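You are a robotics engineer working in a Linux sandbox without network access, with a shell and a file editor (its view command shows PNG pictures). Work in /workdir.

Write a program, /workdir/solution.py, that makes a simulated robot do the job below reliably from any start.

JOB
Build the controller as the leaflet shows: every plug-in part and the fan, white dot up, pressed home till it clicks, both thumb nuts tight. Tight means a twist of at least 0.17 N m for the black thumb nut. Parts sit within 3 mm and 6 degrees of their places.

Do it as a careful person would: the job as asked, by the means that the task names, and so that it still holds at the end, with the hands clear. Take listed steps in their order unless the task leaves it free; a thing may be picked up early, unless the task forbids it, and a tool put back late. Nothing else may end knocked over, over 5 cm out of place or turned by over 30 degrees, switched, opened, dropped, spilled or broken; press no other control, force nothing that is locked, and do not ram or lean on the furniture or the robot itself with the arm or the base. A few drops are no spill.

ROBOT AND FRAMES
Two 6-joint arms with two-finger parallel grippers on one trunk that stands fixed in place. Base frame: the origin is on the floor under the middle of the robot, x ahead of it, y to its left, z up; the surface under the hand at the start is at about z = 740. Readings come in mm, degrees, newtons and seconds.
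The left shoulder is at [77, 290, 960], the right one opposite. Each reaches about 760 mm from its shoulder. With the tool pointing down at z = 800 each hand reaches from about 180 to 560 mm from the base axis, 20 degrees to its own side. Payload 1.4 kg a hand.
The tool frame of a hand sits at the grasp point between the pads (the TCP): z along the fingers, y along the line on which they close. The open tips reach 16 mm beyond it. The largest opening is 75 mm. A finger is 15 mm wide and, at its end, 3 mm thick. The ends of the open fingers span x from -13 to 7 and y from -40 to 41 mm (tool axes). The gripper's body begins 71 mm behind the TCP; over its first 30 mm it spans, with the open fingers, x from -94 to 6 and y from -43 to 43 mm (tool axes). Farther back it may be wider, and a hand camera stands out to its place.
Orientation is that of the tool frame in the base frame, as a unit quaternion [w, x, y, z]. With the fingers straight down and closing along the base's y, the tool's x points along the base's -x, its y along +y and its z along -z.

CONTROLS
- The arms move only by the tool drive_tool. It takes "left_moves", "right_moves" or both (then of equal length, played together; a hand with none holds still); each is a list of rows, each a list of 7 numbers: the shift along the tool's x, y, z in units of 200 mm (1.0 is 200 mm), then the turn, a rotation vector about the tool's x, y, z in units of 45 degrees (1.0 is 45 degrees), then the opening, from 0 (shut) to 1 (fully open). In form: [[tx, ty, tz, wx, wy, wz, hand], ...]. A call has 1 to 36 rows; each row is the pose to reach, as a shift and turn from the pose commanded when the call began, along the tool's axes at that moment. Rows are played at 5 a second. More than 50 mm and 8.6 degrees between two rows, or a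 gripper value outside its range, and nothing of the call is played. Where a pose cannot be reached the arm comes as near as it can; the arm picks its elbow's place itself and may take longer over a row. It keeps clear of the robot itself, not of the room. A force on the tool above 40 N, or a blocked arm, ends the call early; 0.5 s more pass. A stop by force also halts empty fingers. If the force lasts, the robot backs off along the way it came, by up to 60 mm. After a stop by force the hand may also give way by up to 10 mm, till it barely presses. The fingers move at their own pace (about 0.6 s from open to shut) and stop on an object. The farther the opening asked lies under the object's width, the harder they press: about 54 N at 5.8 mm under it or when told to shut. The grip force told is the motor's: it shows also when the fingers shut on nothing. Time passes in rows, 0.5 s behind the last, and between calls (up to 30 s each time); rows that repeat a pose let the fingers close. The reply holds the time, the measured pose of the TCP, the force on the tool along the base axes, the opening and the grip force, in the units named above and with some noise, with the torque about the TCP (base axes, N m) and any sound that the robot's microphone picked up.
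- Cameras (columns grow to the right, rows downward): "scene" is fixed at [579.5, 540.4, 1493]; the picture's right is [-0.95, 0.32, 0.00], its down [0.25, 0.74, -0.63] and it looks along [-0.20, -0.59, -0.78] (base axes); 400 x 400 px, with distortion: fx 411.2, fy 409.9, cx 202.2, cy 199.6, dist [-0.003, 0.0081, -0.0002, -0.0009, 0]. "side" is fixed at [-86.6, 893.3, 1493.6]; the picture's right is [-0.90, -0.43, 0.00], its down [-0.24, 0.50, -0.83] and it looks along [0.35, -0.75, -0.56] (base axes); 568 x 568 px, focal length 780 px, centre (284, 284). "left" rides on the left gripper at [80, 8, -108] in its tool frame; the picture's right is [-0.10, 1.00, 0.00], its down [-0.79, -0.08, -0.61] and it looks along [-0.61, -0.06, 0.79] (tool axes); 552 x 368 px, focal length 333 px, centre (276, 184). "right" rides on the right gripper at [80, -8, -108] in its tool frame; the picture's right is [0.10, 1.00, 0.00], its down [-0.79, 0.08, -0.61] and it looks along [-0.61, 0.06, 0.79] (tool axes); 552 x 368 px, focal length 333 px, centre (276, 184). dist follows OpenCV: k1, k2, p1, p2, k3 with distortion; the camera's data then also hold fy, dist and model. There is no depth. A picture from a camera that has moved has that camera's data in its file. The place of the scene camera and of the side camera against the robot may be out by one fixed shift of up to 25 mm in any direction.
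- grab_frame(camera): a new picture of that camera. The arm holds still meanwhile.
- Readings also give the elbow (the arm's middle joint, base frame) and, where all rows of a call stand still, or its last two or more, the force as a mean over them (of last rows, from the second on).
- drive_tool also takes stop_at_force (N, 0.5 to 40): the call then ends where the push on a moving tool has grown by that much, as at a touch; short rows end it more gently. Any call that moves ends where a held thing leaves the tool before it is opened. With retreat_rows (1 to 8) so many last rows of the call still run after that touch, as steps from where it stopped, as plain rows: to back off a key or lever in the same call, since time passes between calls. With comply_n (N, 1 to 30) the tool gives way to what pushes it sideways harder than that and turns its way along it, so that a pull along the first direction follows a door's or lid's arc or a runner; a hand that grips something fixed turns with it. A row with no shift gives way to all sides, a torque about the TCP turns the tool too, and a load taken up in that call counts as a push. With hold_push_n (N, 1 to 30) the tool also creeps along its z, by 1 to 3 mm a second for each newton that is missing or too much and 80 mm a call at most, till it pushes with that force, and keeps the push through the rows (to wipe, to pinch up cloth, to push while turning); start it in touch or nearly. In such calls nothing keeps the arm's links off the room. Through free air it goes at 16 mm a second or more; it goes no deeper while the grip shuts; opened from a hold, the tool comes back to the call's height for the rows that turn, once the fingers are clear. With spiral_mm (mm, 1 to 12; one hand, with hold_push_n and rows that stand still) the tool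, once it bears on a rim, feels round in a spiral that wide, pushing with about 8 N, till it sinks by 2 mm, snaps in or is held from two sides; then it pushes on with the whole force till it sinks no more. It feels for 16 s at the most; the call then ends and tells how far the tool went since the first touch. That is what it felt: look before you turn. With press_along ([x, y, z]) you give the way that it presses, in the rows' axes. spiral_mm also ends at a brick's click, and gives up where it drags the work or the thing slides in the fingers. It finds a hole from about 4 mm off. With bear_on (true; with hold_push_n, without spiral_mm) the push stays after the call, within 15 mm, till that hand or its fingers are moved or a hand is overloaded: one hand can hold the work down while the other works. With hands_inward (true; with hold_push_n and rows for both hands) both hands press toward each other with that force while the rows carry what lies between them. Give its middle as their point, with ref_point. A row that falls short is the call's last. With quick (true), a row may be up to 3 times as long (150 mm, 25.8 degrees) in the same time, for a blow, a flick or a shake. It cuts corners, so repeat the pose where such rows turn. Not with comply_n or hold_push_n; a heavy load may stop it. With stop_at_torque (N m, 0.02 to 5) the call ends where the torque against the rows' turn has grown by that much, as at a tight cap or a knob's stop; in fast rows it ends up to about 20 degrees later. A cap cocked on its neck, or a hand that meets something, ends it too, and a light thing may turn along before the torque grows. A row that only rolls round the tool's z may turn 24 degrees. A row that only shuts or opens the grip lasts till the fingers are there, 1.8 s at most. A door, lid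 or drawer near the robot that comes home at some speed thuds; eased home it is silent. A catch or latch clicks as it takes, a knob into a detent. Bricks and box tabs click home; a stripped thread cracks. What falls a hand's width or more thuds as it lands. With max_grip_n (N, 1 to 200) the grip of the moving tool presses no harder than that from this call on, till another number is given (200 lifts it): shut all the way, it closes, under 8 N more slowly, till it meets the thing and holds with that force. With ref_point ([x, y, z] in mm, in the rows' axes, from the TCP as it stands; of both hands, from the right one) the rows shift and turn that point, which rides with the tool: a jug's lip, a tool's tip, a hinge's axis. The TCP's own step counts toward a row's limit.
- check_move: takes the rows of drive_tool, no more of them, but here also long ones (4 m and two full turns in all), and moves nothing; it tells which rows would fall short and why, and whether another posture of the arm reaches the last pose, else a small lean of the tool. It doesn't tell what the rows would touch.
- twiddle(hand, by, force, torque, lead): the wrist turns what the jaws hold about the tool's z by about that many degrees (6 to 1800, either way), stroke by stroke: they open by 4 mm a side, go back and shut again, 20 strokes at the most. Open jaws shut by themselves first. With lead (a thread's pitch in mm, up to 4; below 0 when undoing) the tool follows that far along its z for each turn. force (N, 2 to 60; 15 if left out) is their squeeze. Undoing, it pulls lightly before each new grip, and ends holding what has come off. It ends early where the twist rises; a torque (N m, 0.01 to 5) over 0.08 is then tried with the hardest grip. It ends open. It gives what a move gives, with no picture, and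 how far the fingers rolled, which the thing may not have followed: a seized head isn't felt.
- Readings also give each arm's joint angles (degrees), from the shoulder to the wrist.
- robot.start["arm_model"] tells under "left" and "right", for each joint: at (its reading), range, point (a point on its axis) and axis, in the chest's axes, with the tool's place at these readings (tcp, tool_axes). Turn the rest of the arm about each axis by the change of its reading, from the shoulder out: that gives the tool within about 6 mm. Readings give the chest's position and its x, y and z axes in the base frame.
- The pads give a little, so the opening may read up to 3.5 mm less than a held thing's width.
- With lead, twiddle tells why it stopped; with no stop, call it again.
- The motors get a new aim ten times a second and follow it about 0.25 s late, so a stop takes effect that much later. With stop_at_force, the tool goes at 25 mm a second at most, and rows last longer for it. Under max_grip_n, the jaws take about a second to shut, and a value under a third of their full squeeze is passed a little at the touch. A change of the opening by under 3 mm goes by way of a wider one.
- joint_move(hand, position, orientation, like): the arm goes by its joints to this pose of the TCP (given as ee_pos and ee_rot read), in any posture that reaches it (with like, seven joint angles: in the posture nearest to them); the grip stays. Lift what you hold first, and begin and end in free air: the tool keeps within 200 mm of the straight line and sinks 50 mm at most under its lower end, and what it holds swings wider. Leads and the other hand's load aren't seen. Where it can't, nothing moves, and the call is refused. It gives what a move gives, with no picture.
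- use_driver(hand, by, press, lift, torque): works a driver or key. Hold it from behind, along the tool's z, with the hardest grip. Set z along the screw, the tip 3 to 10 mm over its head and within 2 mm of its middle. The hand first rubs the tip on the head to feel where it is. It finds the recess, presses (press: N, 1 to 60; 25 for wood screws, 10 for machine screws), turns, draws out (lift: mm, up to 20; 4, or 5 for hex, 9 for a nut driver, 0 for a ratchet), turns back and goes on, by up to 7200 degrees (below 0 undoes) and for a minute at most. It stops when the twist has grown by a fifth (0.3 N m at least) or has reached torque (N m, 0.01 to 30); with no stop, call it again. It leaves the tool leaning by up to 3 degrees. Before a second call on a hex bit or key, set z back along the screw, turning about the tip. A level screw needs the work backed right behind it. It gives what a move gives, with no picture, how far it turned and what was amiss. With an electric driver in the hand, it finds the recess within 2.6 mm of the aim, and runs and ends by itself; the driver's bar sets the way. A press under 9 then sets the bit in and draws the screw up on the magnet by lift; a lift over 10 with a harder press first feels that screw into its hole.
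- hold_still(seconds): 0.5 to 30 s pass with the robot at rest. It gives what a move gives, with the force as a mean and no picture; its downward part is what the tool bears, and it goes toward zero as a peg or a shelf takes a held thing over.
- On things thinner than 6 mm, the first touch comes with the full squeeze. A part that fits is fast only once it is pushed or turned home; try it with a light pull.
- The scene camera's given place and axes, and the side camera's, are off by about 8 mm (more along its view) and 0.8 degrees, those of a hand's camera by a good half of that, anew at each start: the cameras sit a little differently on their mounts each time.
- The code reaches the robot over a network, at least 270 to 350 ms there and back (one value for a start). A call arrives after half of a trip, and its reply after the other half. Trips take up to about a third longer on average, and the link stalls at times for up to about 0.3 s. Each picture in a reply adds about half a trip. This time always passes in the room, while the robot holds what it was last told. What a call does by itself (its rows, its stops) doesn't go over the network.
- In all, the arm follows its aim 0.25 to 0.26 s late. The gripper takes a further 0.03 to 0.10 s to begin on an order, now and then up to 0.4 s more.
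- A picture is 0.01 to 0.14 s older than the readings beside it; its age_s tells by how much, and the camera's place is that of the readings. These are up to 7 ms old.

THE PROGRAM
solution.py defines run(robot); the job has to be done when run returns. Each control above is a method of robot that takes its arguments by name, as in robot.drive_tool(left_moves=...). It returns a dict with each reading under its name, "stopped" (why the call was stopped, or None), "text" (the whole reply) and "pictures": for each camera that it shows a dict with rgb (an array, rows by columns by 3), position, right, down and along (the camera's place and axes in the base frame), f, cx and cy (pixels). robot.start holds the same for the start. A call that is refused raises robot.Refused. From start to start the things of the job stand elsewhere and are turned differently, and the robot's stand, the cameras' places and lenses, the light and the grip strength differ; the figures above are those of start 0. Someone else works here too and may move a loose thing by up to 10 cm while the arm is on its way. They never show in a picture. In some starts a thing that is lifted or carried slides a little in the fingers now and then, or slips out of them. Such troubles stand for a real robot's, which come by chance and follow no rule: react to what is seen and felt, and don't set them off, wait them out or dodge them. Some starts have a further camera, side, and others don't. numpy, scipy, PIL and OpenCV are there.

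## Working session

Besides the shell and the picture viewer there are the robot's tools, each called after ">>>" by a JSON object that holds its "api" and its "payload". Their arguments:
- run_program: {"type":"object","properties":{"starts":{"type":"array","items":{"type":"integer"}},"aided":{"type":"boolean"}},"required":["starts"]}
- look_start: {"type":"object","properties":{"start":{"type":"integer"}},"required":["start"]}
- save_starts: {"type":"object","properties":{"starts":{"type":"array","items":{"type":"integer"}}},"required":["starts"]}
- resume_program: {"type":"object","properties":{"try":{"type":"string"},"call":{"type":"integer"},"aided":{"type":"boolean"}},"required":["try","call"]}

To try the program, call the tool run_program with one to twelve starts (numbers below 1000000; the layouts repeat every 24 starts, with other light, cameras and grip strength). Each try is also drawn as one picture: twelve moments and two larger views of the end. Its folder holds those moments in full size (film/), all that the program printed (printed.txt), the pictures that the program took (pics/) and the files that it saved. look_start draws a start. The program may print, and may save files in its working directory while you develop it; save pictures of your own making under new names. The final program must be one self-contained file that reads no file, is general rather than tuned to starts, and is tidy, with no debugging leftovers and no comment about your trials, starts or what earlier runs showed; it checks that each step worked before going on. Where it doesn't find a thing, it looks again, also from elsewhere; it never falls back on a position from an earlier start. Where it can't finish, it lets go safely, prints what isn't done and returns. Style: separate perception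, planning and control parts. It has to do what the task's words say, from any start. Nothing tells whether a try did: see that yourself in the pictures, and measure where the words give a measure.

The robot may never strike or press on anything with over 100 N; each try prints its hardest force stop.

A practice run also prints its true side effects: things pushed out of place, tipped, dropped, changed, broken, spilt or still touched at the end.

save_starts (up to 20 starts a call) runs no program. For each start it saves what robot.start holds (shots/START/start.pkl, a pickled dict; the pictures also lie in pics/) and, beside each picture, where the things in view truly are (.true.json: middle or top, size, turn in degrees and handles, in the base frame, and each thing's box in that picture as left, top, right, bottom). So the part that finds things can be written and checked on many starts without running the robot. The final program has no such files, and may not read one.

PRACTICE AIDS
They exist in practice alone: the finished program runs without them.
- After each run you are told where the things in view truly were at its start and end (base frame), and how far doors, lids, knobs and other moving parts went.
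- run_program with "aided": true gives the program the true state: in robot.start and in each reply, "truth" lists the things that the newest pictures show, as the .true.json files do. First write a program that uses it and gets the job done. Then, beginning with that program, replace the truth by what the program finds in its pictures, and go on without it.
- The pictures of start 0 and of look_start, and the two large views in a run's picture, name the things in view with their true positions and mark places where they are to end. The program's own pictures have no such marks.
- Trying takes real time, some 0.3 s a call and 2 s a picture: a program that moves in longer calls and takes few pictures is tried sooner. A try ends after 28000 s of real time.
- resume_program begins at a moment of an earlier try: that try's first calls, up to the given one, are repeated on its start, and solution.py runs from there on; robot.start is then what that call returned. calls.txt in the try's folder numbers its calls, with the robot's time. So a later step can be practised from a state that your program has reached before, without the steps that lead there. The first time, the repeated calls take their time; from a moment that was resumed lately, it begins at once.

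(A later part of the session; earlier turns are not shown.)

```bash
cd /workdir/dev; cat src/70_control* src/80_job*
```

```text
# ======================================================================================================================
# Control
# ======================================================================================================================

class Mishap(Exception):
    """Something went wrong that a new attempt may mend."""


class Defeat(Exception):
    """The job cannot go on."""


class Link:
    """Passes calls to the robot, keeps its latest readings and counts the clicks that it has heard."""

    def __init__(self, robot):
        self.robot, self.reply, self.clicks = robot, robot.start, 0

    def call(self, name, **arguments):
        try:
            self.reply = getattr(self.robot, name)(**arguments)
        except self.robot.Refused as refusal:
            raise Mishap(f'the robot refused a call: {refusal}') from refusal
        self.clicks += bool(re.search(r'heard:.*(snap|click)', self.reply['text']))
        return self.reply


class Hand:
    """Moves one hand to true poses, by way of its arm's model. `aim` is the pose that the robot was last told."""

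    def __init__(self, link, world, name):
        self.link, self.world, self.name, self.arm = link, world, name, world.arms[name]
        self.opening, self.aim = FULL_OPENING, self.reading
        self.reported_mount = camera_mount(name)

    @property
    def reading(self):
        return pose(from_quaternion(self.link.reply[self.name + '_ee_rot']), self.link.reply[self.name + '_ee_pos'])

    @property
    def joints(self):
        return joints_for(self.name, self.reading)

    @property
    def pose(self):
        return self.arm.true_pose(self.joints)

    @property
    def width(self):
        return float(self.link.reply[self.name + '_grip_width'])

    @property
    def give(self):
        """How far the arm bends upward, unseen by its readings, under the force with which it presses."""
        return max(self.link.reply[self.name + '_wrist_force'][2], 0) / ARM_STIFFNESS

    @property
    def torque(self):
        """How hard the load resists being turned clockwise, as seen from above."""
        return float(self.link.reply[self.name + '_ft_torque'][2])

    def reading_at(self, T):
        """What the robot reads when the tool is truly at T."""
        joints = self.arm.joints_for(T)
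        return tool_pose(self.name, joints) if joints.any() else self.reading @ inv(self.pose) @ T

    def play(self, aims, **options):
        """Drives through poses as the robot reads them; True if nothing stopped it."""
        aims = [T for A, B in zip([self.aim, *aims], aims) for T in steps_to(A, B, 48, 8.4)]
        for first in range(0, len(aims), 36):
            some, backward = aims[first:first + 36], inv(self.aim)
            rows = [[*(twist(backward @ T) / ([200] * 3 + [45] * 3)).tolist(), self.opening / FULL_OPENING] for T in some]
            reply = self.link.call('drive_tool', **{self.name + '_moves': rows}, **options)
            on_track = not reply['stopped'] and 'hold_push_n' not in options and 'out of reach' not in reply['text']
            self.aim = some[-1] if on_track else self.reading
            if self.world.load_of(self.name) and self.opening == 0 and self.width < 1.5:
                raise Mishap('a thing has slipped out of the fingers')
            if reply['stopped']:
                return False
        return True

    def set_opening(self, opening, **options):
        self.opening = float(np.clip(opening, 0, FULL_OPENING))
        self.play([self.aim], **options)

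    def line(self, T, step=25.0):
        """Moves straight to T; the aim keeps its present lead over the soft arm."""
        lead = inv(self.reading) @ self.aim
        return self.play([self.reading_at(P) @ lead for P in steps_to(self.pose, T, step, 6)])

    def miss(self, T):
        """How far the tool is from T, in mm; a degree counts as 1.5 mm."""
        return np.linalg.norm(twist(inv(self.pose) @ T) * [1, 1, 1, 1.5, 1.5, 1.5])

    def settle(self, T, tolerance=0.8, rounds=2):
        """Trims the aim till the soft arm has truly come to T. Returns by how much it misses."""
        for _ in range(rounds):
            miss = self.miss(T)
            gain = min(1, 12 / miss) if miss > 4 else 0.55
            if miss < tolerance or not self.play([self.aim @ untwist(gain * twist(inv(self.reading) @ self.reading_at(T)))]):
                break
        return self.miss(T)

    def move(self, T, tolerance, step=25.0):
        """Moves straight to a pose in free air. Returns by how much it misses."""
        return self.settle(T, tolerance, 3) if self.line(T, step) else self.miss(T)

    def follow(self, postures):
        return self.play([tool_pose(self.name, joints) for joints in postures])

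    def relax(self):
        """In free air, a reading far from the aim means that the robot has been told another pose than was thought."""
        lag = twist(inv(self.aim) @ self.reading)
        if np.linalg.norm(lag[:3]) > 4 or np.linalg.norm(lag[3:]) > 1:
            self.aim = self.reading

    def picture(self, data=None):
        picture = Picture(data or self.link.robot.grab_frame(camera=self.name)['pictures'][self.name])
        picture.hand, picture.opening = self.name, self.width
        picture.joints = joints_for(self.name, picture.camera @ inv(self.reported_mount))
        return picture

    def push(self, force, moves=(np.eye(4),) * 5, **options):
        """Creeps downward till the tool pushes with that force, while it makes small moves (given in the room's frame)."""
        here = self.pose
        backward = inv(self.reading_at(here))
        along = unit((backward @ self.reading_at(shift(z=-5) @ here))[:3, 3])
        aims = [self.aim @ backward @ self.reading_at(move @ here) for move in moves]
        if self.play(aims, hold_push_n=force, press_along=along.tolist(), **options) and 'spiral_mm' not in options:
            self.aim = aims[-1] @ shift(*along * ((inv(aims[-1]) @ self.reading)[:3, 3] @ along + force / JOINT_STIFFNESS))
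        return self.link.reply




# ======================================================================================================================
# The job
# ======================================================================================================================

class Job:
    ATTEMPTS = 14
    RISKY = 8.5

    def __init__(self, robot):
        self.arms = Arms(robot)
        self.world, self.scout, self.fitter = self.arms.world, Scout(self.arms), Fitter(self.arms)
        self.open_steps = list(LEAFLET)

    def prepare(self):
        for hand in self.arms.hands.values():
            self.arms.calibrate(hand)
        self.persist(self.scout.survey)

    def build(self):
        while self.open_steps:
            self.persist(functools.partial(self.attempt, self.open_steps[0]))
            self.open_steps.pop(0)

    def persist(self, action):
        """Repeats an action till it tells that it has worked, and makes good after each mishap."""
        trouble = 'a thing did not come to sit in its place'
        for _ in range(self.ATTEMPTS):
            try:
                if action():
                    return
            except Mishap as mishap:
                trouble = str(mishap)
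                print(f'Trying again: {trouble}.')
                self.recover()
        raise Defeat(trouble)

    def attempt(self, step):
        """Carries a thing one stage toward its place; True once it is seen or felt to sit there."""
        world, thing = self.world, self.scout.fetch(step.kind, step.goal(self.world)[:2, 3])
        if step.on_posts and not step.screwed and step.is_met(world, thing):
            world.build_in(thing, world.one(step.parent), step.seat)
            return True
        transfer = self.arms.planner.transfer(thing, step)
        drag = (transfer is None or transfer.risk > self.RISKY) and not thing.kind.large and self.arms.planner.drag(thing)
        if drag:
            self.fitter.drag(thing, *drag)
            return False
        if transfer is None:
            thing.failures.append((HANDS[0], np.eye(4)))
            raise Mishap(f'there is no way to take the {step.kind.name}')
        self.fitter.pick(transfer)
        if not transfer.final:
            self.fitter.set_down(transfer.target @ transfer.leave, transfer.target @ transfer.leave @ transfer.grasp)
            return False
        self.fitter.mount(step, transfer.leave)
        if step.on_posts and not step.screwed:
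            if not thing.confirmed:
                self.scout.confirm(thing, 230)
            if thing.misses > 1 or not step.is_met(world, thing):
                return False
        world.build_in(thing, world.one(step.parent), step.seat)
        return True

    def recover(self):
        """Empties the hands, and finds what has been dropped or shifted."""
        for _ in range(3):
            try:
                lost = self.fitter.recover()
                if lost:
                    self.scout.search(lost)
                if self.world.assembly() and all(thing.misses for thing in self.world.assembly()):
                    self.scout.update(self.world.assembly()[-1])
                return
            except Mishap as mishap:
                print(f'While making good: {mishap}.')
        raise Defeat('the hands could not be freed')

    def wind_up(self):
        """Leaves both hands empty and clear of the work."""
        for action in (self.fitter.put_down_here, *[functools.partial(self.arms.park, hand) for hand in self.arms.hands.values()]):
            try:
                action()
            except Mishap as mishap:
                print(f'While clearing the hands: {mishap}.')


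def run(robot):
    job = Job(robot)
    try:
        job.prepare()
        job.build()
    except (Defeat, Mishap) as reason:
        print(f'Stopped, because {reason}.')
    job.wind_up()
    print('Not done: ' + ', '.join(step.kind.name for step in job.open_steps) if job.open_steps else 'The controller is built.')
```

```bash
cd /workdir/dev; cat src/75_arms*
```

```text
class Arms:
    """Moves the hands through free air, one at a time, and takes their pictures."""

    def __init__(self, robot):
        self.link, self.world = Link(robot), World()
        self.planner = Planner(self.world)
        self.hands = {name: Hand(self.link, self.world, name) for name in HANDS}
        self.busy = HANDS[0]

    def calibrate(self, hand):
        """Finds how the camera sits on the hand."""
        eye, support = locate_camera(Picture(self.link.robot.start['pictures'][hand.name]), hand.name, hand.width)
        if support < 0.5:
            self.park(hand)
            eye, support = max((eye, support), locate_camera(hand.picture(), hand.name, hand.width), key=lambda found: found[1])
        hand.arm.eye = eye

    def go(self, hand, T, opening=None):
        end = hand.arm.joints_for(T)
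        if not end.any():
            raise Mishap('a pose is out of reach')
        hand.opening = hand.opening if opening is None else opening
        hand.relax()
        if not hand.follow(self.planner.route(hand.name, joints_for(hand.name, hand.aim), end, max(hand.opening, hand.width))):
            raise Mishap('a hand was stopped on its way')
        hand.relax()

    def reach(self, hand, T, opening=None):
        """Goes to a pose from which straight moves are to follow."""
        self.go(hand, T, opening)
        if hand.miss(T) > 30:
            raise Mishap('a hand did not get where it was sent')

    def park(self, hand):
        side = SIDE[hand.name]
        T = pose(rz(50 * side) @ DOWN, (230, 480 * side, 960))
        if hand.miss(T) > 60:
            self.go(hand, T)

    def use(self, name):
        """That hand, once the other one is out of its way."""
        self.park(self.hands[HANDS[1 - HANDS.index(name)]])
        self.busy = name
        return self.hands[name]

    def look(self, hand):
        picture = hand.picture()
        self.world.observe(picture)
        return picture


class Scout:
    """Takes the cameras to where things are to be seen."""

    # Poses of the left hand that show its half of the table: x, y, z, pitch, yaw.
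    TOURS = (((220, 230, 970, 5, 5), (300, 200, 990, 0, 45), (470, 320, 960, -27, 0), (460, 240, 950, -10, 30), (450, 160, 950, -7, 20),
              (270, 80, 950, 15, 20)),
             ((250, 400, 930, 5, 40), (400, 400, 930, -10, 40), (520, 330, 930, -25, -20), (510, 140, 930, -20, -30),
              (380, 250, 920, 0, -40), (370, 60, 920, 0, -50), (260, 170, 930, 15, -30)))

    def __init__(self, arms):
        self.arms, self.world, self.finder = arms, arms.world, Finder(arms.world)

    def tour(self, stops):
        pictures = []
        for name in sorted(HANDS, key=lambda name: name != self.arms.busy):
            hand, side = self.arms.use(name), SIDE[name]
            for x, y, z, pitch, yaw in stops:
                self.arms.go(hand, pose(rz(yaw * side) @ ry(pitch) @ DOWN, (x, y * side, z)), 0)
                pictures.append(self.arms.look(hand))
        return pictures

    def views(self, point, distance, count, earlier=()):
        """The earlier pictures of a place, and more of it from other sides."""
        pictures = list(earlier)
        for _ in range(count):
            name, tool = self.arms.planner.viewpoint(point, distance, [picture.camera for picture in pictures], self.arms.busy)
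            if name:
                hand = self.arms.use(name)
                self.arms.go(hand, tool, 0)
                pictures.append(self.arms.look(hand))
        return pictures

    def survey(self):
        """Looks over the whole table and enters all that is on it."""
        world, finder, pictures = self.world, self.finder, []
        for stops in self.TOURS:
            pictures += self.tour(stops)
            if finder.set_up(pictures):
                break
        else:
            raise Defeat('the base, the board, the bridge or the holders were not found')
        finder.find_fixtures(pictures)
        unclear = []
        for name in ('fan', 'nut', 'processor', 'driver', 'fuse', 'relay', 'terminal', 'spacer'):
            for sighting in finder.sightings(pictures, KINDS[name]):
                if sighting.clear and world.lacks(KINDS[name]):
                    finder.enter(Thing(KINDS[name], None), sighting)
                else:
                    unclear.append((KINDS[name], sighting.middle))
        for kind, point in unclear:
            if world.lacks(kind):
                self.examine(Thing(kind, None), point)
        return True

    def confirm(self, thing, distance):
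        """Whether a new picture, or a second one, shows the thing where it is thought to be."""
        thing.confirmed, pictures = False, []
        for _ in range(2):
            pictures = pictures if thing.confirmed else self.views(thing.middle, distance, 1, pictures)
        return thing.confirmed

    def examine(self, thing, point):
        """Looks closely at a place; True if the thing is there. Then the world holds its pose."""
        if thing.kind.large:
            return self.confirm(thing, 250)
        self.world.forget(thing)
        pictures = []
        for count in (2, 1):
            pictures = self.views(point, 190, count, pictures)
            best = self.finder.identify(pictures, thing.kind, point, True)
            if not best.clear and pictures:
                best = max([best, *self.finder.sightings(pictures, thing.kind)], key=lambda sighting: sighting.merit)
            if best.clear and np.linalg.norm(best.middle - point) < 25:
                self.finder.enter(thing, best, pictures[-1])
                return True
            if best.merit < 0.4:
                break
            point, pictures = best.middle, pictures if np.linalg.norm(best.middle - point) < 25 else pictures[-1:]
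        return False

    def search(self, thing):
        """Looks for a thing that is not where it was thought to be: round that place first, then everywhere."""
        for stops in [None] * (thing.pose is not None) + list(self.TOURS):
            if thing not in self.world.assembly():
                self.world.forget(thing)
            pictures = self.tour(stops) if stops else self.views(np.r_[thing.middle[:2], TABLE_TOP + 20], 300, 3)
            if thing.kind.large:
                if self.finder.relocate(pictures, thing) and self.examine(thing, thing.middle):
                    return True
            elif any(self.examine(thing, sighting.middle) for sighting in self.finder.sightings(pictures, thing.kind)[:3]
                     if sighting.merit > (0.3 if stops else 0.7)):
                return True
        return False

    def update(self, thing):
        return self.examine(thing, thing.middle) or self.search(thing)

    def fetch(self, kind, place):
        """A loose thing of that kind that has just been seen; above all one that is in the way at its place."""
        world = self.world
        for thing in [thing for thing in world.things if thing.misses > 1 and thing.kind.colour not in (None, WHITE) and thing.kind is not kind]:
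            self.update(thing)
        loose = [thing for thing in world.of_kind(kind.name) if not thing.built_in]
        thing = min(loose, key=lambda thing: (np.linalg.norm(thing.middle[:2] - place) > 25, len(thing.failures)), default=Thing(kind, None))
        if not (self.update(thing) if loose else self.search(thing)):
            raise Mishap(f'no {kind.name} was found')
        return thing


class Fitter:
    """Takes things up and puts them in place."""

    TIGHT = 0.3
    THREAD_PITCH, THREAD_START = 1.0, 6.0

    def __init__(self, arms):
        self.arms, self.world, self.planner, self.link = arms, arms.world, arms.planner, arms.link
        self.hand = self.thing = self.origin = self.width = None
        self.heading = 0.0

    def pick(self, transfer):
        hand, thing = self.arms.use(transfer.hand), transfer.thing
        self.hand, self.thing, self.width = hand, thing, transfer.width

        def tool():
            return thing.pose @ transfer.approach

        thing.failures.append((hand.name, tool()))
        self.arms.reach(hand, raised(tool(), HOVER), transfer.opening)
        self.arms.look(hand)
        if thing.misses:
            raise Mishap(f'the {thing.kind.name} is no longer there')
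        if hand.move(raised(tool(), 14), 1) > 6 or not hand.line(tool(), 8) or hand.miss(tool()) > 7 or hand.settle(tool()) > 5:
            raise Mishap(f'the hand did not get round the {thing.kind.name}')
        hand.set_opening(0)
        if hand.width > transfer.widest:
            hand.set_opening(hand.width + 2 * FINGER_PLAY)
            hand.move(raised(hand.pose, 3), 1)
            hand.set_opening(0)
        if not self.width - 4.5 < hand.width < transfer.widest:
            hand.set_opening(max(transfer.opening, hand.width + 2 * FINGER_PLAY))
            raise Mishap(f'the fingers missed the {thing.kind.name}')
        thing.failures.pop()
        self.origin, self.width = (thing.pose @ transfer.take, hand.pose), max(self.width, hand.width)
        self.world.take(thing, hand.name, inv(hand.pose) @ thing.pose @ transfer.take, inv(transfer.grasp))
        self.lift(hand)

    def drag(self, thing, name, tool, move):
        """Draws a thing along under the shut fingertips."""
        hand, approach = self.arms.use(name), inv(thing.pose) @ tool
        self.arms.reach(hand, raised(tool, HOVER), 0)
        self.arms.look(hand)
        if thing.misses or hand.move(shift(z=5) @ thing.pose @ approach, 1) > 6:
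            raise Mishap(f'the hand did not get to the {thing.kind.name}')
        hand.push(3, [np.eye(4)] * 7)
        hand.push(3, steps_to(np.eye(4), shift(*move), 2, 1))
        self.world.put(thing, shift(*move) @ thing.pose, spread(8, 8, 1, 1, 1, 10))
        thing.failures.clear()
        self.lift(hand)

    def lift(self, hand):
        """Raises a hand; over the posts, so far that its load is clear of them."""
        load, rise = self.world.load_of(hand.name), HOVER
        if load:
            corners = apply(inv(self.world.one('base').pose) @ hand.pose @ load.grip, load.shape.corners)
            if any((corners[:, :2].min(0) < post).all() and (corners[:, :2].max(0) > post).all() for post in POSTS):
                rise = max(POST_TOP + 12 - corners[:, 2].min(), 5)
        hand.move(raised(hand.pose, rise), 6)

    def let_go(self, T):
        """Opens the hand without a jerk, and leaves the thing at T."""
        hand = self.hand
        hand.play([shift(z=0.3) @ hand.reading])
        self.world.put(self.thing, T, spread(1, 1, 1.5, 1, 1, 0.01 if self.thing.kind.round else 2))
        hand.set_opening(self.width + 2 * FINGER_PLAY + 4 * self.thing.kind.round)
        self.lift(hand)

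    def tool_at(self, T, height):
        return shift(z=height) @ T @ inv(self.thing.grip)

    def height_over(self, T):
        return (self.hand.pose @ self.thing.grip)[2, 3] - T[2, 3]

    def offset_from(self, T):
        return (self.hand.pose @ self.thing.grip - T)[:2, 3]

    def sight(self):
        """The line from the hand's camera to the load. Along it the pictures tell least."""
        return unit((self.hand.pose @ self.thing.grip - self.hand.pose @ self.hand.arm.eye)[:3, 3])

    def scatter(self, rank, pitch):
        """An offset out of a widening pattern that is drawn out along the line of sight."""
        ahead = unit(self.sight()[:2])
        along, across = pitch * np.sqrt(rank) * rz(137.5 * rank)[:2, 0]
        return 1.5 * along * ahead + across * ahead[::-1] * [-1, 1]

    def draw_up(self, T, height):
        self.hand.move(shift(z=height - self.height_over(T)) @ self.hand.pose, 2.5, 8)

    def set_down(self, place, tool):
        """Sets the load down as nearly at the place as can be; `tool` is a pose there that the hand is known to reach."""
        hand = self.hand
        self.arms.reach(hand, self.tool_at(self.planner.landing(hand.name, self.thing, place, tool, self.width), 25))
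        self.arms.look(hand)
        T = self.planner.landing(hand.name, self.thing, place, tool, self.width)
        if hand.move(self.tool_at(T, 12), 4) > 12 or hand.move(self.tool_at(T, 4), 5, 10) > 12:
            self.thing.failures.append((hand.name, self.tool_at(T, 0)))
            raise Mishap(f'the {self.thing.kind.name} could not be set down')
        hand.push(4, [np.eye(4)] * 7)
        self.let_go(hand.pose @ self.thing.grip)

    def put_down_here(self):
        """Lowers whatever is still held till it rests, and lets go."""
        if self.thing and self.thing.hand:
            for _ in range(4):
                self.hand.push(4, [np.eye(4)] * 20)
            self.let_go(self.hand.pose @ self.thing.grip)

    def align(self, place, height):
        """Brings the load over its place, which is looked at anew."""
        hand = self.hand
        for _ in range(3):
            hand.move(self.tool_at(place(), height), 1.5)
            self.arms.look(hand)
            if not self.planner.suits(hand.name, self.thing, place(), self.width):
                raise Mishap(f'the {self.thing.kind.name} sits badly in the fingers')
            if hand.miss(self.tool_at(place(), height)) < 2:
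                break
        if not any(thing.confirmed or not thing.misses for thing in self.world.assembly()):
            raise Mishap('the controller is no longer there')
        if hand.settle(self.tool_at(place(), height), 0.6) > 5:
            raise Mishap(f'the hand did not get to the place of the {self.thing.kind.name}')

    def plug_in(self, step, place):
        """Presses the load into its socket till it clicks."""
        hand, clicks = self.hand, self.link.clicks
        for rank, spiral in ((0, 3), (0, 4.5), (1, 4.5), (3, 4.5), (2, 4.5)):
            aside = shift(*self.scatter(rank, 1.3))
            self.align(lambda: aside @ place(), step.rim + 4)
            hand.push(25, spiral_mm=spiral)
            if self.link.clicks == clicks and self.height_over(place()) + hand.give < 2.5:
                hand.push(30, [np.eye(4)] * 10)
            if self.link.clicks > clicks:
                return
            self.draw_up(place(), step.rim + 5)
        raise Mishap(f'the {self.thing.kind.name} did not click home')

    def wiggle(self, centre, size, turning):
        """Presses the load down lightly while moving it to and fro across the centre, so that it finds and follows a post."""
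        here, moves = self.hand.pose @ self.thing.grip, []
        offset, yaw = centre[:2, 3] - here[:2, 3], wrap(yaw_of(centre) - yaw_of(here))
        for row in range(20):
            self.heading += 11
            share, swing = min(row / 3, 0.7), size * np.sin(np.pi * max(row - 1, 0) / 4.5)
            turn = turning * (share * yaw + 0.6 * swing * np.sin(2.3 * self.heading * RAD))
            moves.append(shift(*share * offset + swing * rz(self.heading)[:2, 0]) @ about(rz(turn), here[:3, 3]))
        self.hand.push(4, moves)

    def slip_on(self, step, place, bottom=0.0):
        """Lowers the load over the posts, down to `bottom`. Where it lands on them or beside them, it tries again a little aside.

        The height at which it lands tells where it is along the line of sight; once it has caught a post, that tells more."""
        turning, centre, rank = self.thing.kind.large, np.zeros(2), 0
        for trial in range(24):
            aside, turn = centre + self.scatter(rank, 0.7), pose(rz(0.4 * turning * np.sqrt(rank) * np.sin(1.7 * rank)))

            def target():
                return shift(*aside) @ place() @ turn

            self.align(target, step.rim + 4)
            height, stuck, caught, beside = step.rim, 0, False, False
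            while height > bottom + step.play / 2 and stuck < (6 if caught else 1) and not beside:
                self.wiggle(target(), 1.6 + 0.4 * stuck, turning)
                height, before = self.height_over(place()), height
                stuck, beside = stuck + 1 if height > before - 1 else 0, np.linalg.norm(self.offset_from(place())) > 7
                caught = height < step.rim - 3.5 and not beside
                aside = aside + 0.3 * caught * self.offset_from(target())
            if caught and height < bottom + step.play + 1:
                return
            if trial == 0 and self.thing.kind.colour == WHITE and not beside:
                centre = np.clip(height + 0.8 - step.rim, -3, 4) * 0.7 * self.sight()[:2] / min(self.sight()[2], -0.7)
            centre, rank = (aside, 0) if caught and rank else (centre, rank + 1)
            self.draw_up(place(), step.rim + 5)
        raise Mishap(f'the {self.thing.kind.name} did not go onto the posts')

    def screw_down(self, low, high):
        """Turns a nut that sits on its thread, in strokes between the wrist's limits, till it is tight."""
        hand, grip, frame = self.hand, self.thing.grip, self.hand.pose @ self.thing.grip
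        frame, angle, frictions = flat(*frame[:3, 3], yaw_of(frame) - high), high, []

        def tool(yaw, sink=0.0):
            return shift(z=-sink) @ frame @ pose(rz(yaw)) @ inv(grip)

        def turn_to(end, press=0.0, **options):
            nonlocal frame, angle
            yaws = np.linspace(angle, end, int((angle - end) / 8) + 2)[1:]
            free = hand.play([hand.reading_at(tool(yaw, press + (angle - yaw) / 360 * self.THREAD_PITCH)) for yaw in yaws], **options)
            if not free:
                end = low - 30 + (yaw_of(inv(frame) @ hand.pose @ grip) - low + 30) % 360
            frame, angle = shift(z=(end - angle) / 360 * self.THREAD_PITCH) @ frame, end
            return free

        def make_room():
            nonlocal angle
            if angle < low + 8:
                hand.opening = self.width + 2 * FINGER_PLAY + 2
                hand.play([hand.reading_at(tool(yaw)) for yaw in (angle, *np.linspace(angle, high, int((high - angle) / 8) + 2))])
                hand.settle(tool(high), 1)
                hand.set_opening(0)
                angle = high
                if self.is_empty():
                    raise Mishap('the nut has come off its post')

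        for stroke in range(int(2.5 * 360 * self.THREAD_START / self.THREAD_PITCH / (high - low))):
            make_room()
            if turn_to(low, 1.5 * (stroke == 0), stop_at_torque=0.15):
                frictions.append(hand.torque)
                continue
            for _ in range(16):
                make_room()
                turn_to(angle - 5)
                hand.play([hand.aim] * 3)
                if hand.torque > self.TIGHT + max(np.median(frictions or [0.1]), 0):
                    return True
        return False

    def mount(self, step, turn):
        """Takes the load to its place, turned by one of its symmetries, makes it fast there and lets go."""
        hand, thing, tight = self.hand, self.thing, True
        if step.screwed:
            low, high = self.planner.roll_range(hand.name, thing, shift(z=step.rim + 10) @ step.goal(self.world))
            if high - low < 50:
                raise Mishap('the wrist has no room to turn the nut')
            turn = pose(rz(high))

        def place():
            return step.goal(self.world) @ turn

        thing.failures.append((hand.name, self.tool_at(place(), 0)))
        self.arms.reach(hand, self.tool_at(place(), step.rim + 18))
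        if step.screwed:
            self.slip_on(step, place, self.THREAD_START)
            tight = self.screw_down(low, high)
        elif step.on_posts:
            self.slip_on(step, place)
            hand.push(5)
        else:
            self.plug_in(step, place)
        self.let_go(place())
        self.arms.look(hand)
        if not tight:
            raise Defeat('a nut did not get tight')

    def is_empty(self):
        """Whether the shut fingers have lost their load; in place of a nut they may hold its post."""
        return self.hand.width < (self.width / 2 if self.thing.kind.round else 1.5)

    def recover(self):
        """Ends a failed attempt with the hand empty and in free air. Returns the thing if it has slipped out."""
        hand, thing, lost = self.hand, self.thing, None
        if hand and thing.hand and self.is_empty():
            thing.pose, lost = hand.pose @ thing.grip, thing
            self.world.forget(thing)
            hand.set_opening(hand.width + 2 * FINGER_PLAY)
        for hand in self.arms.hands.values():
            if hand.pose[2, 3] < TABLE_TOP + 110 or self.world.load_of(hand.name):
                self.lift(hand)
        if thing and thing.hand:
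            self.set_down(*self.origin)
        return lost
```

```bash
cd /workdir/dev; cat src/30_shapes* src/50_world*
```

```text
# ======================================================================================================================
# The things and the hand
# ======================================================================================================================

OTHER, GREEN, BLACK, GREY, METAL, WHITE, YELLOW, ORANGE, RED, PURPLE, BLUE, HOLE, MIRROR = range(13)

TABLE_TOP, MAT_THICKNESS, REST_HEIGHT = 740.0, 9.0, 8.0
PLUGS = {'processor': (42, 8), 'driver': (8, 16), 'fuse': (14, 4.4), 'relay': (13, 9), 'terminal': (12, 8)}
# The sockets on the board, in the leaflet's order.
SOCKETS = [('processor', -44, 34.3), ('driver', -66, -32), ('driver', -30, -32), ('driver', 6, -32),
           ('fuse', 54, 2.1), ('relay', 52, 36.3), ('terminal', 44, -36), ('terminal', 80, -36)]
PLUG_HEIGHT, SOCKET_HEIGHT, FRAME_HEIGHT = 6.5, 7.0, 6.0
POSTS = [(92, 6), (-92, 6)]
BASE_THICKNESS, POST_TOP, STANDOFF = 6.8, 71.5, 9.2
BOARD_THICKNESS, BRIDGE_THICKNESS = 1.6, 3.0
SPACER_LENGTH, NUT_HEIGHT = 44.5, 14.0


def dot(x, y, diameter, z, stuff, facing=1):
    return rod(x, y, diameter, z, z + 0.02 * facing, stuff, 12 if diameter < 12 else 24)


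def board_solids():
    solids = [box(0, 0, 203.5, 111.6, -BOARD_THICKNESS, 0, GREEN), box(10, 10, 26, 26, 0, 20, MIRROR)]
    for kind, x, y in SOCKETS:
        solids += walls(x, y, PLUGS[kind][0] + 5.45, PLUGS[kind][1] + 5.45, 2.2, 0, SOCKET_HEIGHT, BLACK, 0.75)
    return solids + [dot(x, y, 6.9, 0, HOLE) for x, y in POSTS]


def base_solids():
    solids = [box(0, 0, 216, 126, -BASE_THICKNESS, 0, GREY), box(0, -60.25, 216.05, 5.95, -4.5, 0.8, YELLOW)]
    solids += [rod(x, y, 7.8, 0, STANDOFF, METAL, 6, 30) for x in (-88.2, 0, 88.2) for y in (-47.2, 47.2)]
    solids += [rod(x, y, 11.6, 0, STANDOFF, METAL, 6, 30) for x, y in POSTS]
    return solids + [rod(x, y, 5.9, STANDOFF, POST_TOP - 1, METAL, 12) for x, y in POSTS]


def bridge_solids():
    solids = [box(0, 0, 204, 50, -BRIDGE_THICKNESS, 0, WHITE), dot(0, 0, 33.8, 0, OTHER)]
    return solids + [dot(x, 0, 7, 0, HOLE) for x, _ in POSTS] + walls(0, 0, 46.5, 46.5, 2.8, 0, FRAME_HEIGHT, WHITE, 0.8)


def holder_solids():
    """The empty holders that are fixed on the mat."""
    places = [('fuse', -50, -60), ('terminal', 0, -60), ('terminal', 50, -60), ('driver', -50, 0), ('driver', 0, 0),
              ('driver', 50, 0), ('processor', -20, 55), ('relay', 55, 55)]
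    return [wall for kind, x, y in places
            for wall in walls(x, y, PLUGS[kind][0] + 17.5, PLUGS[kind][1] + 17.5, 8.25, 0, 6, BLACK, 0.75)]


def plug_in(kind, *solids):
    return [box(0, 0, *PLUGS[kind], 0, PLUG_HEIGHT, BLACK), *solids]


def bore(diameter, length):
    return [dot(0, 0, diameter, length, HOLE), dot(0, 0, diameter, 0, HOLE, -1)]


class Kind:
    """A sort of thing. It looks the same in `turns` turns about its z.

    Each of `holds` names a block that the fingers may pinch: (axes to close along, x, y, length, width, bottom, top).
    Closing along the `weak_axis` gives a less steady hold."""

    def __init__(self, name, solids, count=1, turns=1, holds=(), colour=None, weak_axis=None):
        self.name, self.shape, self.count, self.colour = name, Shape(solids), count, colour
        self.holds, self.weak_axis = holds, weak_axis
        self.symmetries = np.array([pose(rz(360 * k / turns)) for k in range(turns)])
        self.round = turns > 4
        self.large = self.shape.radius > 60
        self.least_support = 0.33 if colour == WHITE else 0.5


KINDS = {kind.name: kind for kind in (
    Kind('holders', holder_solids()),
    Kind('base', base_solids()),
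    Kind('board', board_solids(), holds=[('xy', 10, 10, 26, 26, 0, 20)], weak_axis='y'),
    Kind('bridge', bridge_solids(), turns=2, weak_axis='x',
         holds=[('x', 0, 0, 46.5, 30, 0, FRAME_HEIGHT), ('y', 0, 0, 24, 50, -BRIDGE_THICKNESS, 0)]),
    Kind('processor', plug_in('processor', box(0, 0, 52, 22, PLUG_HEIGHT, 8.1, BLUE), box(6.5, 0, 30, 17.6, 8.1, 17.6, METAL),
                              box(-19.5, 0, 11.5, 11.5, 8.1, 17, METAL)),
         holds=[('y', 1, 0, 19, 17.6, 8.1, 17.6), ('y', 0, 0, 16, 22, PLUG_HEIGHT, 8.1), ('x', 0, 0, 52, 16, PLUG_HEIGHT, 8.1)], colour=BLUE),
    Kind('driver', plug_in('driver', box(0, 0, 16, 22, PLUG_HEIGHT, 8.1, PURPLE),
                           *[box(0, 4.2 * k, 13.7, 1.5, 8.1, 19.3, PURPLE) for k in range(-2, 3)]),
         3, 2, [('xy', 0, 0, 13.7, 18.3, 8.1, 19.3), ('xy', 0, 0, 16, 22, PLUG_HEIGHT, 8.1), ('xy', 0, 0, 8, 16, 0, PLUG_HEIGHT)], PURPLE),
    Kind('fuse', plug_in('fuse', box(0, 0, 19, 6, PLUG_HEIGHT, 19.6, RED)), 1, 2, [('xy', 0, 0, 19, 6, PLUG_HEIGHT, 19.6)], RED),
    Kind('relay', plug_in('relay', box(0, 0, 19, 15.5, PLUG_HEIGHT, 22, YELLOW)), 1, 2, [('xy', 0, 0, 19, 15.5, PLUG_HEIGHT, 22)], YELLOW),
    Kind('terminal', plug_in('terminal', box(0, 0, 16, 12.3, PLUG_HEIGHT, 21.6, ORANGE)),
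         2, 2, [('xy', 0, 0, 16, 12.3, PLUG_HEIGHT, 21.6)], ORANGE),
    Kind('spacer', [rod(0, 0, 14, 0, SPACER_LENGTH, WHITE, 20), *bore(7, SPACER_LENGTH)],
         2, 24, [('y', 0, 0, 2, 14, 20, SPACER_LENGTH)], WHITE),
    Kind('nut', [rod(0, 0, 24.9, 4, NUT_HEIGHT, BLACK, 12, 15), rod(0, 0, 14, 0, 4, BLACK, 12, 15), *bore(6.4, NUT_HEIGHT)],
         2, 24, [('y', 0, 0, 4, 23.7, 4, NUT_HEIGHT)], BLACK),
    Kind('fan', [box(0, 0, 39.4, 39.4, 0, 19.5, BLACK), dot(0, 0, 16.8, 19.5, WHITE)], 1, 4, [('y', 0, 0, 24, 39.6, 0, 19.5)], BLACK))}

# The mat with its two pegs, in the frame of the holders.
MAT = Shape([box(236, -36, 638, 278, -MAT_THICKNESS, 0, OTHER)] + [rod(x, -127, 6, 0, 13, OTHER, 6) for x in (-35, 25)])

# The leaflet's card and the room that it takes with its stand; x points away from its printed face.
CARD, STAND = (Shape([Solid(*[[(x, y, z) for x, z in ((0, 0), (139.4, 262.2), (back, bottom))] for y in (-210, 210)], WHITE)])
               for back, bottom in ((139, 259), (190, 0)))
# The slab that carries both arms, and the shoulders, with the room that the robot keeps round them, in the base frame.
TRUNK = Shape([box(50, 0, 234, 900, 814, 914, BLACK)] + [rod(*SHOULDER[hand][:2], 130, 900, 1040, BLACK) for hand in HANDS])

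# Sections through a finger, from its tip: z, x from and to, y from and to (counted from half the opening).
FINGER = ((16, -4.5, 6.5, 0.15, 2.8), (-11.2, -28.1, 7.2, 0.5, 7.4), (-47, -74, 8.2, 1.7, 21.8), (-53, -96, 8.2, 1.7, 25),
          (-67, -98, 8.2, 1.7, 25))
GRIPPER_FRONT = Shape([box(-60, 0, 80, 300, -90, -41, BLACK)])


def finger_solids(opening, play=0.0, sections=FINGER):
    """Both fingers, with the room that they sweep when each opens by `play` more."""
    solids = []
    for s in (1, -1):
        rings = [[(x, s * (opening / 2 + y), z) for x, y in ((x0, y0), (x1, y0), (x1, y1 + play), (x0, y1 + play))]
                 for z, x0, x1, y0, y1 in sections]
        solids += [Solid(a, b, BLACK) for a, b in zip(rings, rings[1:])]
    return solids


@functools.lru_cache(None)
def hand_shape(opening, play=0.0):
    """Fingers, gripper body, wrist, and the camera with its bracket."""
    camera = [(91, -99.5), (106, -118.5), (84, -136), (69, -116.5)]
    return Shape(finger_solids(opening, play) + [box(-44, 0, 104, 100, -101, -60, BLACK), rod(-44, 0, 70, -200, -101, BLACK, 8),
                                                 Solid(*[[(x, y, z) for x, z in camera] for y in (-23, 23)], BLACK),
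                                                 box(30, 0, 80, 24, -128, -116, BLACK)])


# ======================================================================================================================
# Perception: what is known of the arms and the things
# ======================================================================================================================

class Thing:
    """A thing lies free, rides in a `hand` (at `grip` in the tool frame) or is built onto a `parent` (at `seat`)."""

    def __init__(self, kind, T):
        self.kind, self.shape, self.pose = kind, kind.shape, T
        self.rows = self.hand = self.grip = self.grip_doubt = self.parent = None
        self.seat = np.eye(4)
        self.confirmed = self.built_in = False
        self.misses, self.failures = 0, []

    @property
    def middle(self):
        return apply(self.pose, self.shape.middle)


class World:
    """One Kalman filter over the errors of both arms and the poses of the things."""

    MEASURING_FLOOR = spread(0.15, 0.15, 0.2, 0.05, 0.05, 0.03)

    def __init__(self):
        self.arms = {hand: ArmModel(hand) for hand in HANDS}
        n = len(ArmModel.SIGMAS)
        self.arm_rows = {hand: np.arange(n) + k * n for k, hand in enumerate(HANDS)}
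        self.cov = np.diag(np.tile(ArmModel.SIGMAS, 2) ** 2)
        self.last_joints = {hand: SQUARE_POSTURE for hand in HANDS}
        self.things, self.fixtures, self.rests = [], [(TRUNK, np.eye(4))], []

    def of_kind(self, name):
        return [thing for thing in self.things if thing.kind.name == name]

    def load_of(self, hand):
        return next((thing for thing in self.things if thing.hand == hand), None)

    def one(self, name):
        return next(iter(self.of_kind(name)), None)

    def lacks(self, kind):
        return len(self.of_kind(kind.name)) < kind.count

    def assembly(self):
        """The base and the plates that are built onto it, from the bottom up."""
        return self.of_kind('base') + [thing for name in ('board', 'bridge') for thing in self.of_kind(name) if thing.built_in]

    def frame(self, name):
        """The pose of a plate of the assembly. That of the base is taken from all plates that are seen on it."""
        own, plates = self.one(name).pose, [plate for plate in self.assembly() if plate.confirmed]
        if name != 'base' or not plates:
            return own
        return own @ untwist(np.mean([twist(inv(own) @ plate.pose @ inv(plate.seat)) for plate in plates], 0))

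    def obstacles(self, without=()):
        things = [(thing.shape, thing.pose) for thing in self.things if not thing.hand and thing not in without]
        return things + self.fixtures + [(MAT, holders.pose) for holders in self.of_kind('holders')]

    def inside_mat(self, points):
        """How far each point lies inside the mat's edge."""
        local, edge = apply(inv(self.one('holders').pose), points)[..., :2], MAT.solids[0].corners[:, :2]
        return np.minimum(local - edge.min(0), edge.max(0) - local).min(-1)

    def ground(self, xy):
        """The height of the surface at each place: of the table, the mat, the base or the board."""
        height = np.full(np.shape(xy)[:-1], TABLE_TOP, np.float32)
        plates = [(thing.shape, thing.pose) for thing in self.of_kind('base') + self.of_kind('board') if not thing.hand]
        for shape, T in [(MAT, self.one('holders').pose)] + plates:
            local, corners = (xy - T[:2, 3]) @ T[:2, :2], shape.solids[0].corners[:, :2]
            height = np.maximum(height, np.float32(T[2, 3]) * ((local > corners.min(0)) & (local < corners.max(0))).all(-1))
        return height

    def put(self, thing, T, doubt):
        """Takes a thing to lie free at T, whatever was known of it."""
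        if thing.rows is None:
            thing.rows = np.arange(6) + len(self.cov)
            self.cov = np.pad(self.cov, (0, 6))
        if thing not in self.things:
            self.things.append(thing)
        thing.pose, thing.hand, thing.parent, thing.confirmed, thing.misses = T, None, None, False, 0
        self.cov[thing.rows] = self.cov[:, thing.rows] = 0
        self.loosen(thing, doubt)
        return thing

    def forget(self, thing):
        thing.hand = None
        if thing in self.things:
            self.things.remove(thing)

    def loosen(self, thing, doubt):
        self.cov[np.ix_(thing.rows, thing.rows)] += doubt

    def take(self, thing, hand, found, planned):
        """A hand has shut on a thing that it `found` at this pose. The pads have drawn it into line, as was `planned`."""
        middle = apply(found, thing.shape.middle)
        middle[1] = apply(planned, thing.shape.middle)[1]
        R = turn_onto(found[:3, :3] @ planned[1, :3], [0, 1, 0]) @ found[:3, :3]
        thing.hand, thing.grip = hand, pose(R, middle - R @ thing.shape.middle)
        thing.grip_doubt = spread(1, 0.4, 0.9, 0.6, 1 if thing.kind.large else 0.5, 0.8, frame=thing.grip)

    def build_in(self, thing, parent, seat):
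        """A plate stays a landmark of its own; a small thing goes with its parent from now on."""
        thing.built_in = True
        thing.seat = min(seat @ thing.kind.symmetries, key=lambda turned: abs(wrap(yaw_of(parent.pose @ turned) - yaw_of(thing.pose))))
        if not thing.kind.large:
            thing.parent, thing.pose = parent, parent.pose @ thing.seat

    def correct(self, change):
        for hand, arm in self.arms.items():
            arm.errors += change[self.arm_rows[hand]]
        for thing in self.things:
            thing.pose = thing.pose @ untwist(change[thing.rows])
        for thing in self.things:
            if thing.parent:
                thing.pose = thing.parent.pose @ thing.seat

    def pin(self, thing, axis, change, sigma):
        """Takes in that one number of a thing's twist has to change by so much."""
        column = self.cov[:, thing.rows[axis]].copy()
        gain = column / (column[thing.rows[axis]] + sigma ** 2)
        self.correct(gain * change)
        self.cov -= np.outer(gain, column)

    def note_move(self, hand, joints):
        """The passing errors of an arm fade as its posture changes, and each joint that moves may take up its play."""
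        moved, self.last_joints[hand] = np.abs(joints - self.last_joints[hand]), joints
        rows, kept = self.arm_rows[hand][ArmModel.PASSING], np.exp(-np.linalg.norm(moved) / 70)
        self.arms[hand].errors[ArmModel.PASSING] *= kept
        self.cov[rows] *= kept
        self.cov[:, rows] *= kept
        self.cov[rows, rows] += (1 - kept ** 2) * ArmModel.SIGMAS[ArmModel.PASSING] ** 2 + (0.02 + 0.05 * np.minimum(moved, 1)) ** 2

    def camera(self, picture):
        arm = self.arms[picture.hand]
        return arm.true_pose(picture.joints) @ arm.eye

    def around(self, picture, camera, thing, T):
        """The other things that overlap this one in the picture."""
        def bearing(shape, P):
            ray = apply(inv(camera) @ P, shape.middle)
            return unit(ray), np.arcsin(min(shape.radius / np.linalg.norm(ray), 1)) / RAD
        ray, size = bearing(thing.shape, T)
        others = [(other, *bearing(other.shape, other.pose)) for other in self.things if other is not thing and not other.hand]
        return [(other.shape, inv(camera) @ other.pose) for other, ray_2, size_2 in others if angle_between(ray, ray_2) < size + size_2]

    def measure(self, picture, thing, extra_doubt=None, guess=None):
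        """Fits a free thing to the picture and, if that works, corrects all that is known. Returns the fit."""
        arm, camera = self.arms[picture.hand], self.camera(picture)
        J = np.zeros((6, len(self.cov)))
        J[:, thing.rows] = np.eye(6)
        J[:, self.arm_rows[picture.hand]] = -adjoint(inv(thing.pose) @ camera @ inv(arm.eye)) @ arm.jacobian(picture.joints)
        doubt = J @ self.cov @ J.T + (0 if extra_doubt is None else extra_doubt)
        prior = doubt + self.MEASURING_FLOOR
        fit = Fit(picture, thing.shape, inv(camera) @ thing.pose, prior, self.around(picture, camera, thing, thing.pose), guess)
        if fit.good(thing.kind.least_support):
            if extra_doubt is not None:
                self.loosen(thing, extra_doubt)
            gain = self.cov @ J.T @ np.linalg.inv(prior)
            self.correct(gain @ fit.twist)
            self.cov -= gain @ (prior - np.linalg.inv(np.linalg.inv(prior) + fit.information)) @ gain.T
            self.cov = (self.cov + self.cov.T) / 2
        return fit

    def measure_load(self, picture, thing, fingers):
        """Fits a held thing. It may have slid down in the fingers; a large one may also have swung."""
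        arm, fits, to_thing = self.arms[picture.hand], [], adjoint(inv(thing.grip) @ shift(z=10))
        to_camera, fall = inv(arm.eye), np.r_[arm.true_pose(picture.joints)[2, :3] * [4, 0, 4], 0, 0, 0]
        creep, swing = (0.7, 10) if thing.kind.large else (0.2, 1.5)
        for slip, handicap in ((spread(0.3, 0.1, 0.3, 0.1, creep, 0.2), 0), (spread(1.8, 0.5, 1.8, 1, swing, 2) + np.outer(fall, fall), 0.1)):
            prior = thing.grip_doubt + to_thing @ slip @ to_thing.T
            fit = Fit(picture, thing.shape, to_camera @ thing.grip, prior, [(fingers, to_camera)])
            fits.append((fit.support - 0.006 * fit.surprise - handicap, fit, prior))
            if fit.good(0.75) and fit.surprise < 12:
                break
        _, fit, prior = max(fits, key=lambda entry: entry[0])
        if fit.good(thing.kind.least_support):
            thing.grip, thing.grip_doubt = inv(to_camera) @ fit.pose, np.linalg.inv(np.linalg.inv(prior) + fit.information)
        return fit

    def observe(self, picture):
        """Takes in a picture. Marks which of the things in view it confirms, and returns their fits."""
        hand, fits = picture.hand, {}
        to_camera, load = inv(self.arms[hand].eye), self.load_of(hand)
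        fingers = Shape(finger_solids(picture.opening))
        self.note_move(hand, picture.joints)
        picture.cover(GRIPPER_FRONT, to_camera)
        if load:
            fits[load] = self.measure_load(picture, load, fingers)
            picture.cover(load.shape, to_camera @ load.grip)
        picture.cover(fingers, to_camera)
        for thing in sorted(self.things, key=lambda t: self.nearness(picture, t), reverse=True):
            if not thing.hand and not thing.parent and self.nearness(picture, thing) > 0:
                fit = self.measure(picture, thing)
                if fit.seen > 30 and not fit.good(thing.kind.least_support) and thing.kind.name != 'holders':
                    fit = self.measure(picture, thing, spread(5, 5, 0.2, 0.2, 0.2, 3 if thing.kind.large else 10, frame=thing.pose))
                fits[thing] = fit
        for thing, fit in fits.items():
            thing.confirmed = fit.good(thing.kind.least_support)
            thing.misses = 0 if thing.confirmed else thing.misses + (fit.seen > 70 and fit.support < 0.5 * thing.kind.least_support)
        picture.camera = self.camera(picture)
        return fits

    def nearness(self, picture, thing):
        """How large a thing shows in the picture; 0 if too little of it is there to be of use."""
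        points = apply(inv(self.camera(picture)) @ thing.pose, thing.shape.points)
        share = np.mean(picture.shows(picture.project(points)) & (points[:, 2] > 40))
        size = thing.shape.radius * picture.f / max(points[:, 2].mean(), 40)
        return share * size if share > (0.25 if thing.kind.large else 0.7) and size > 12 else 0.0
```

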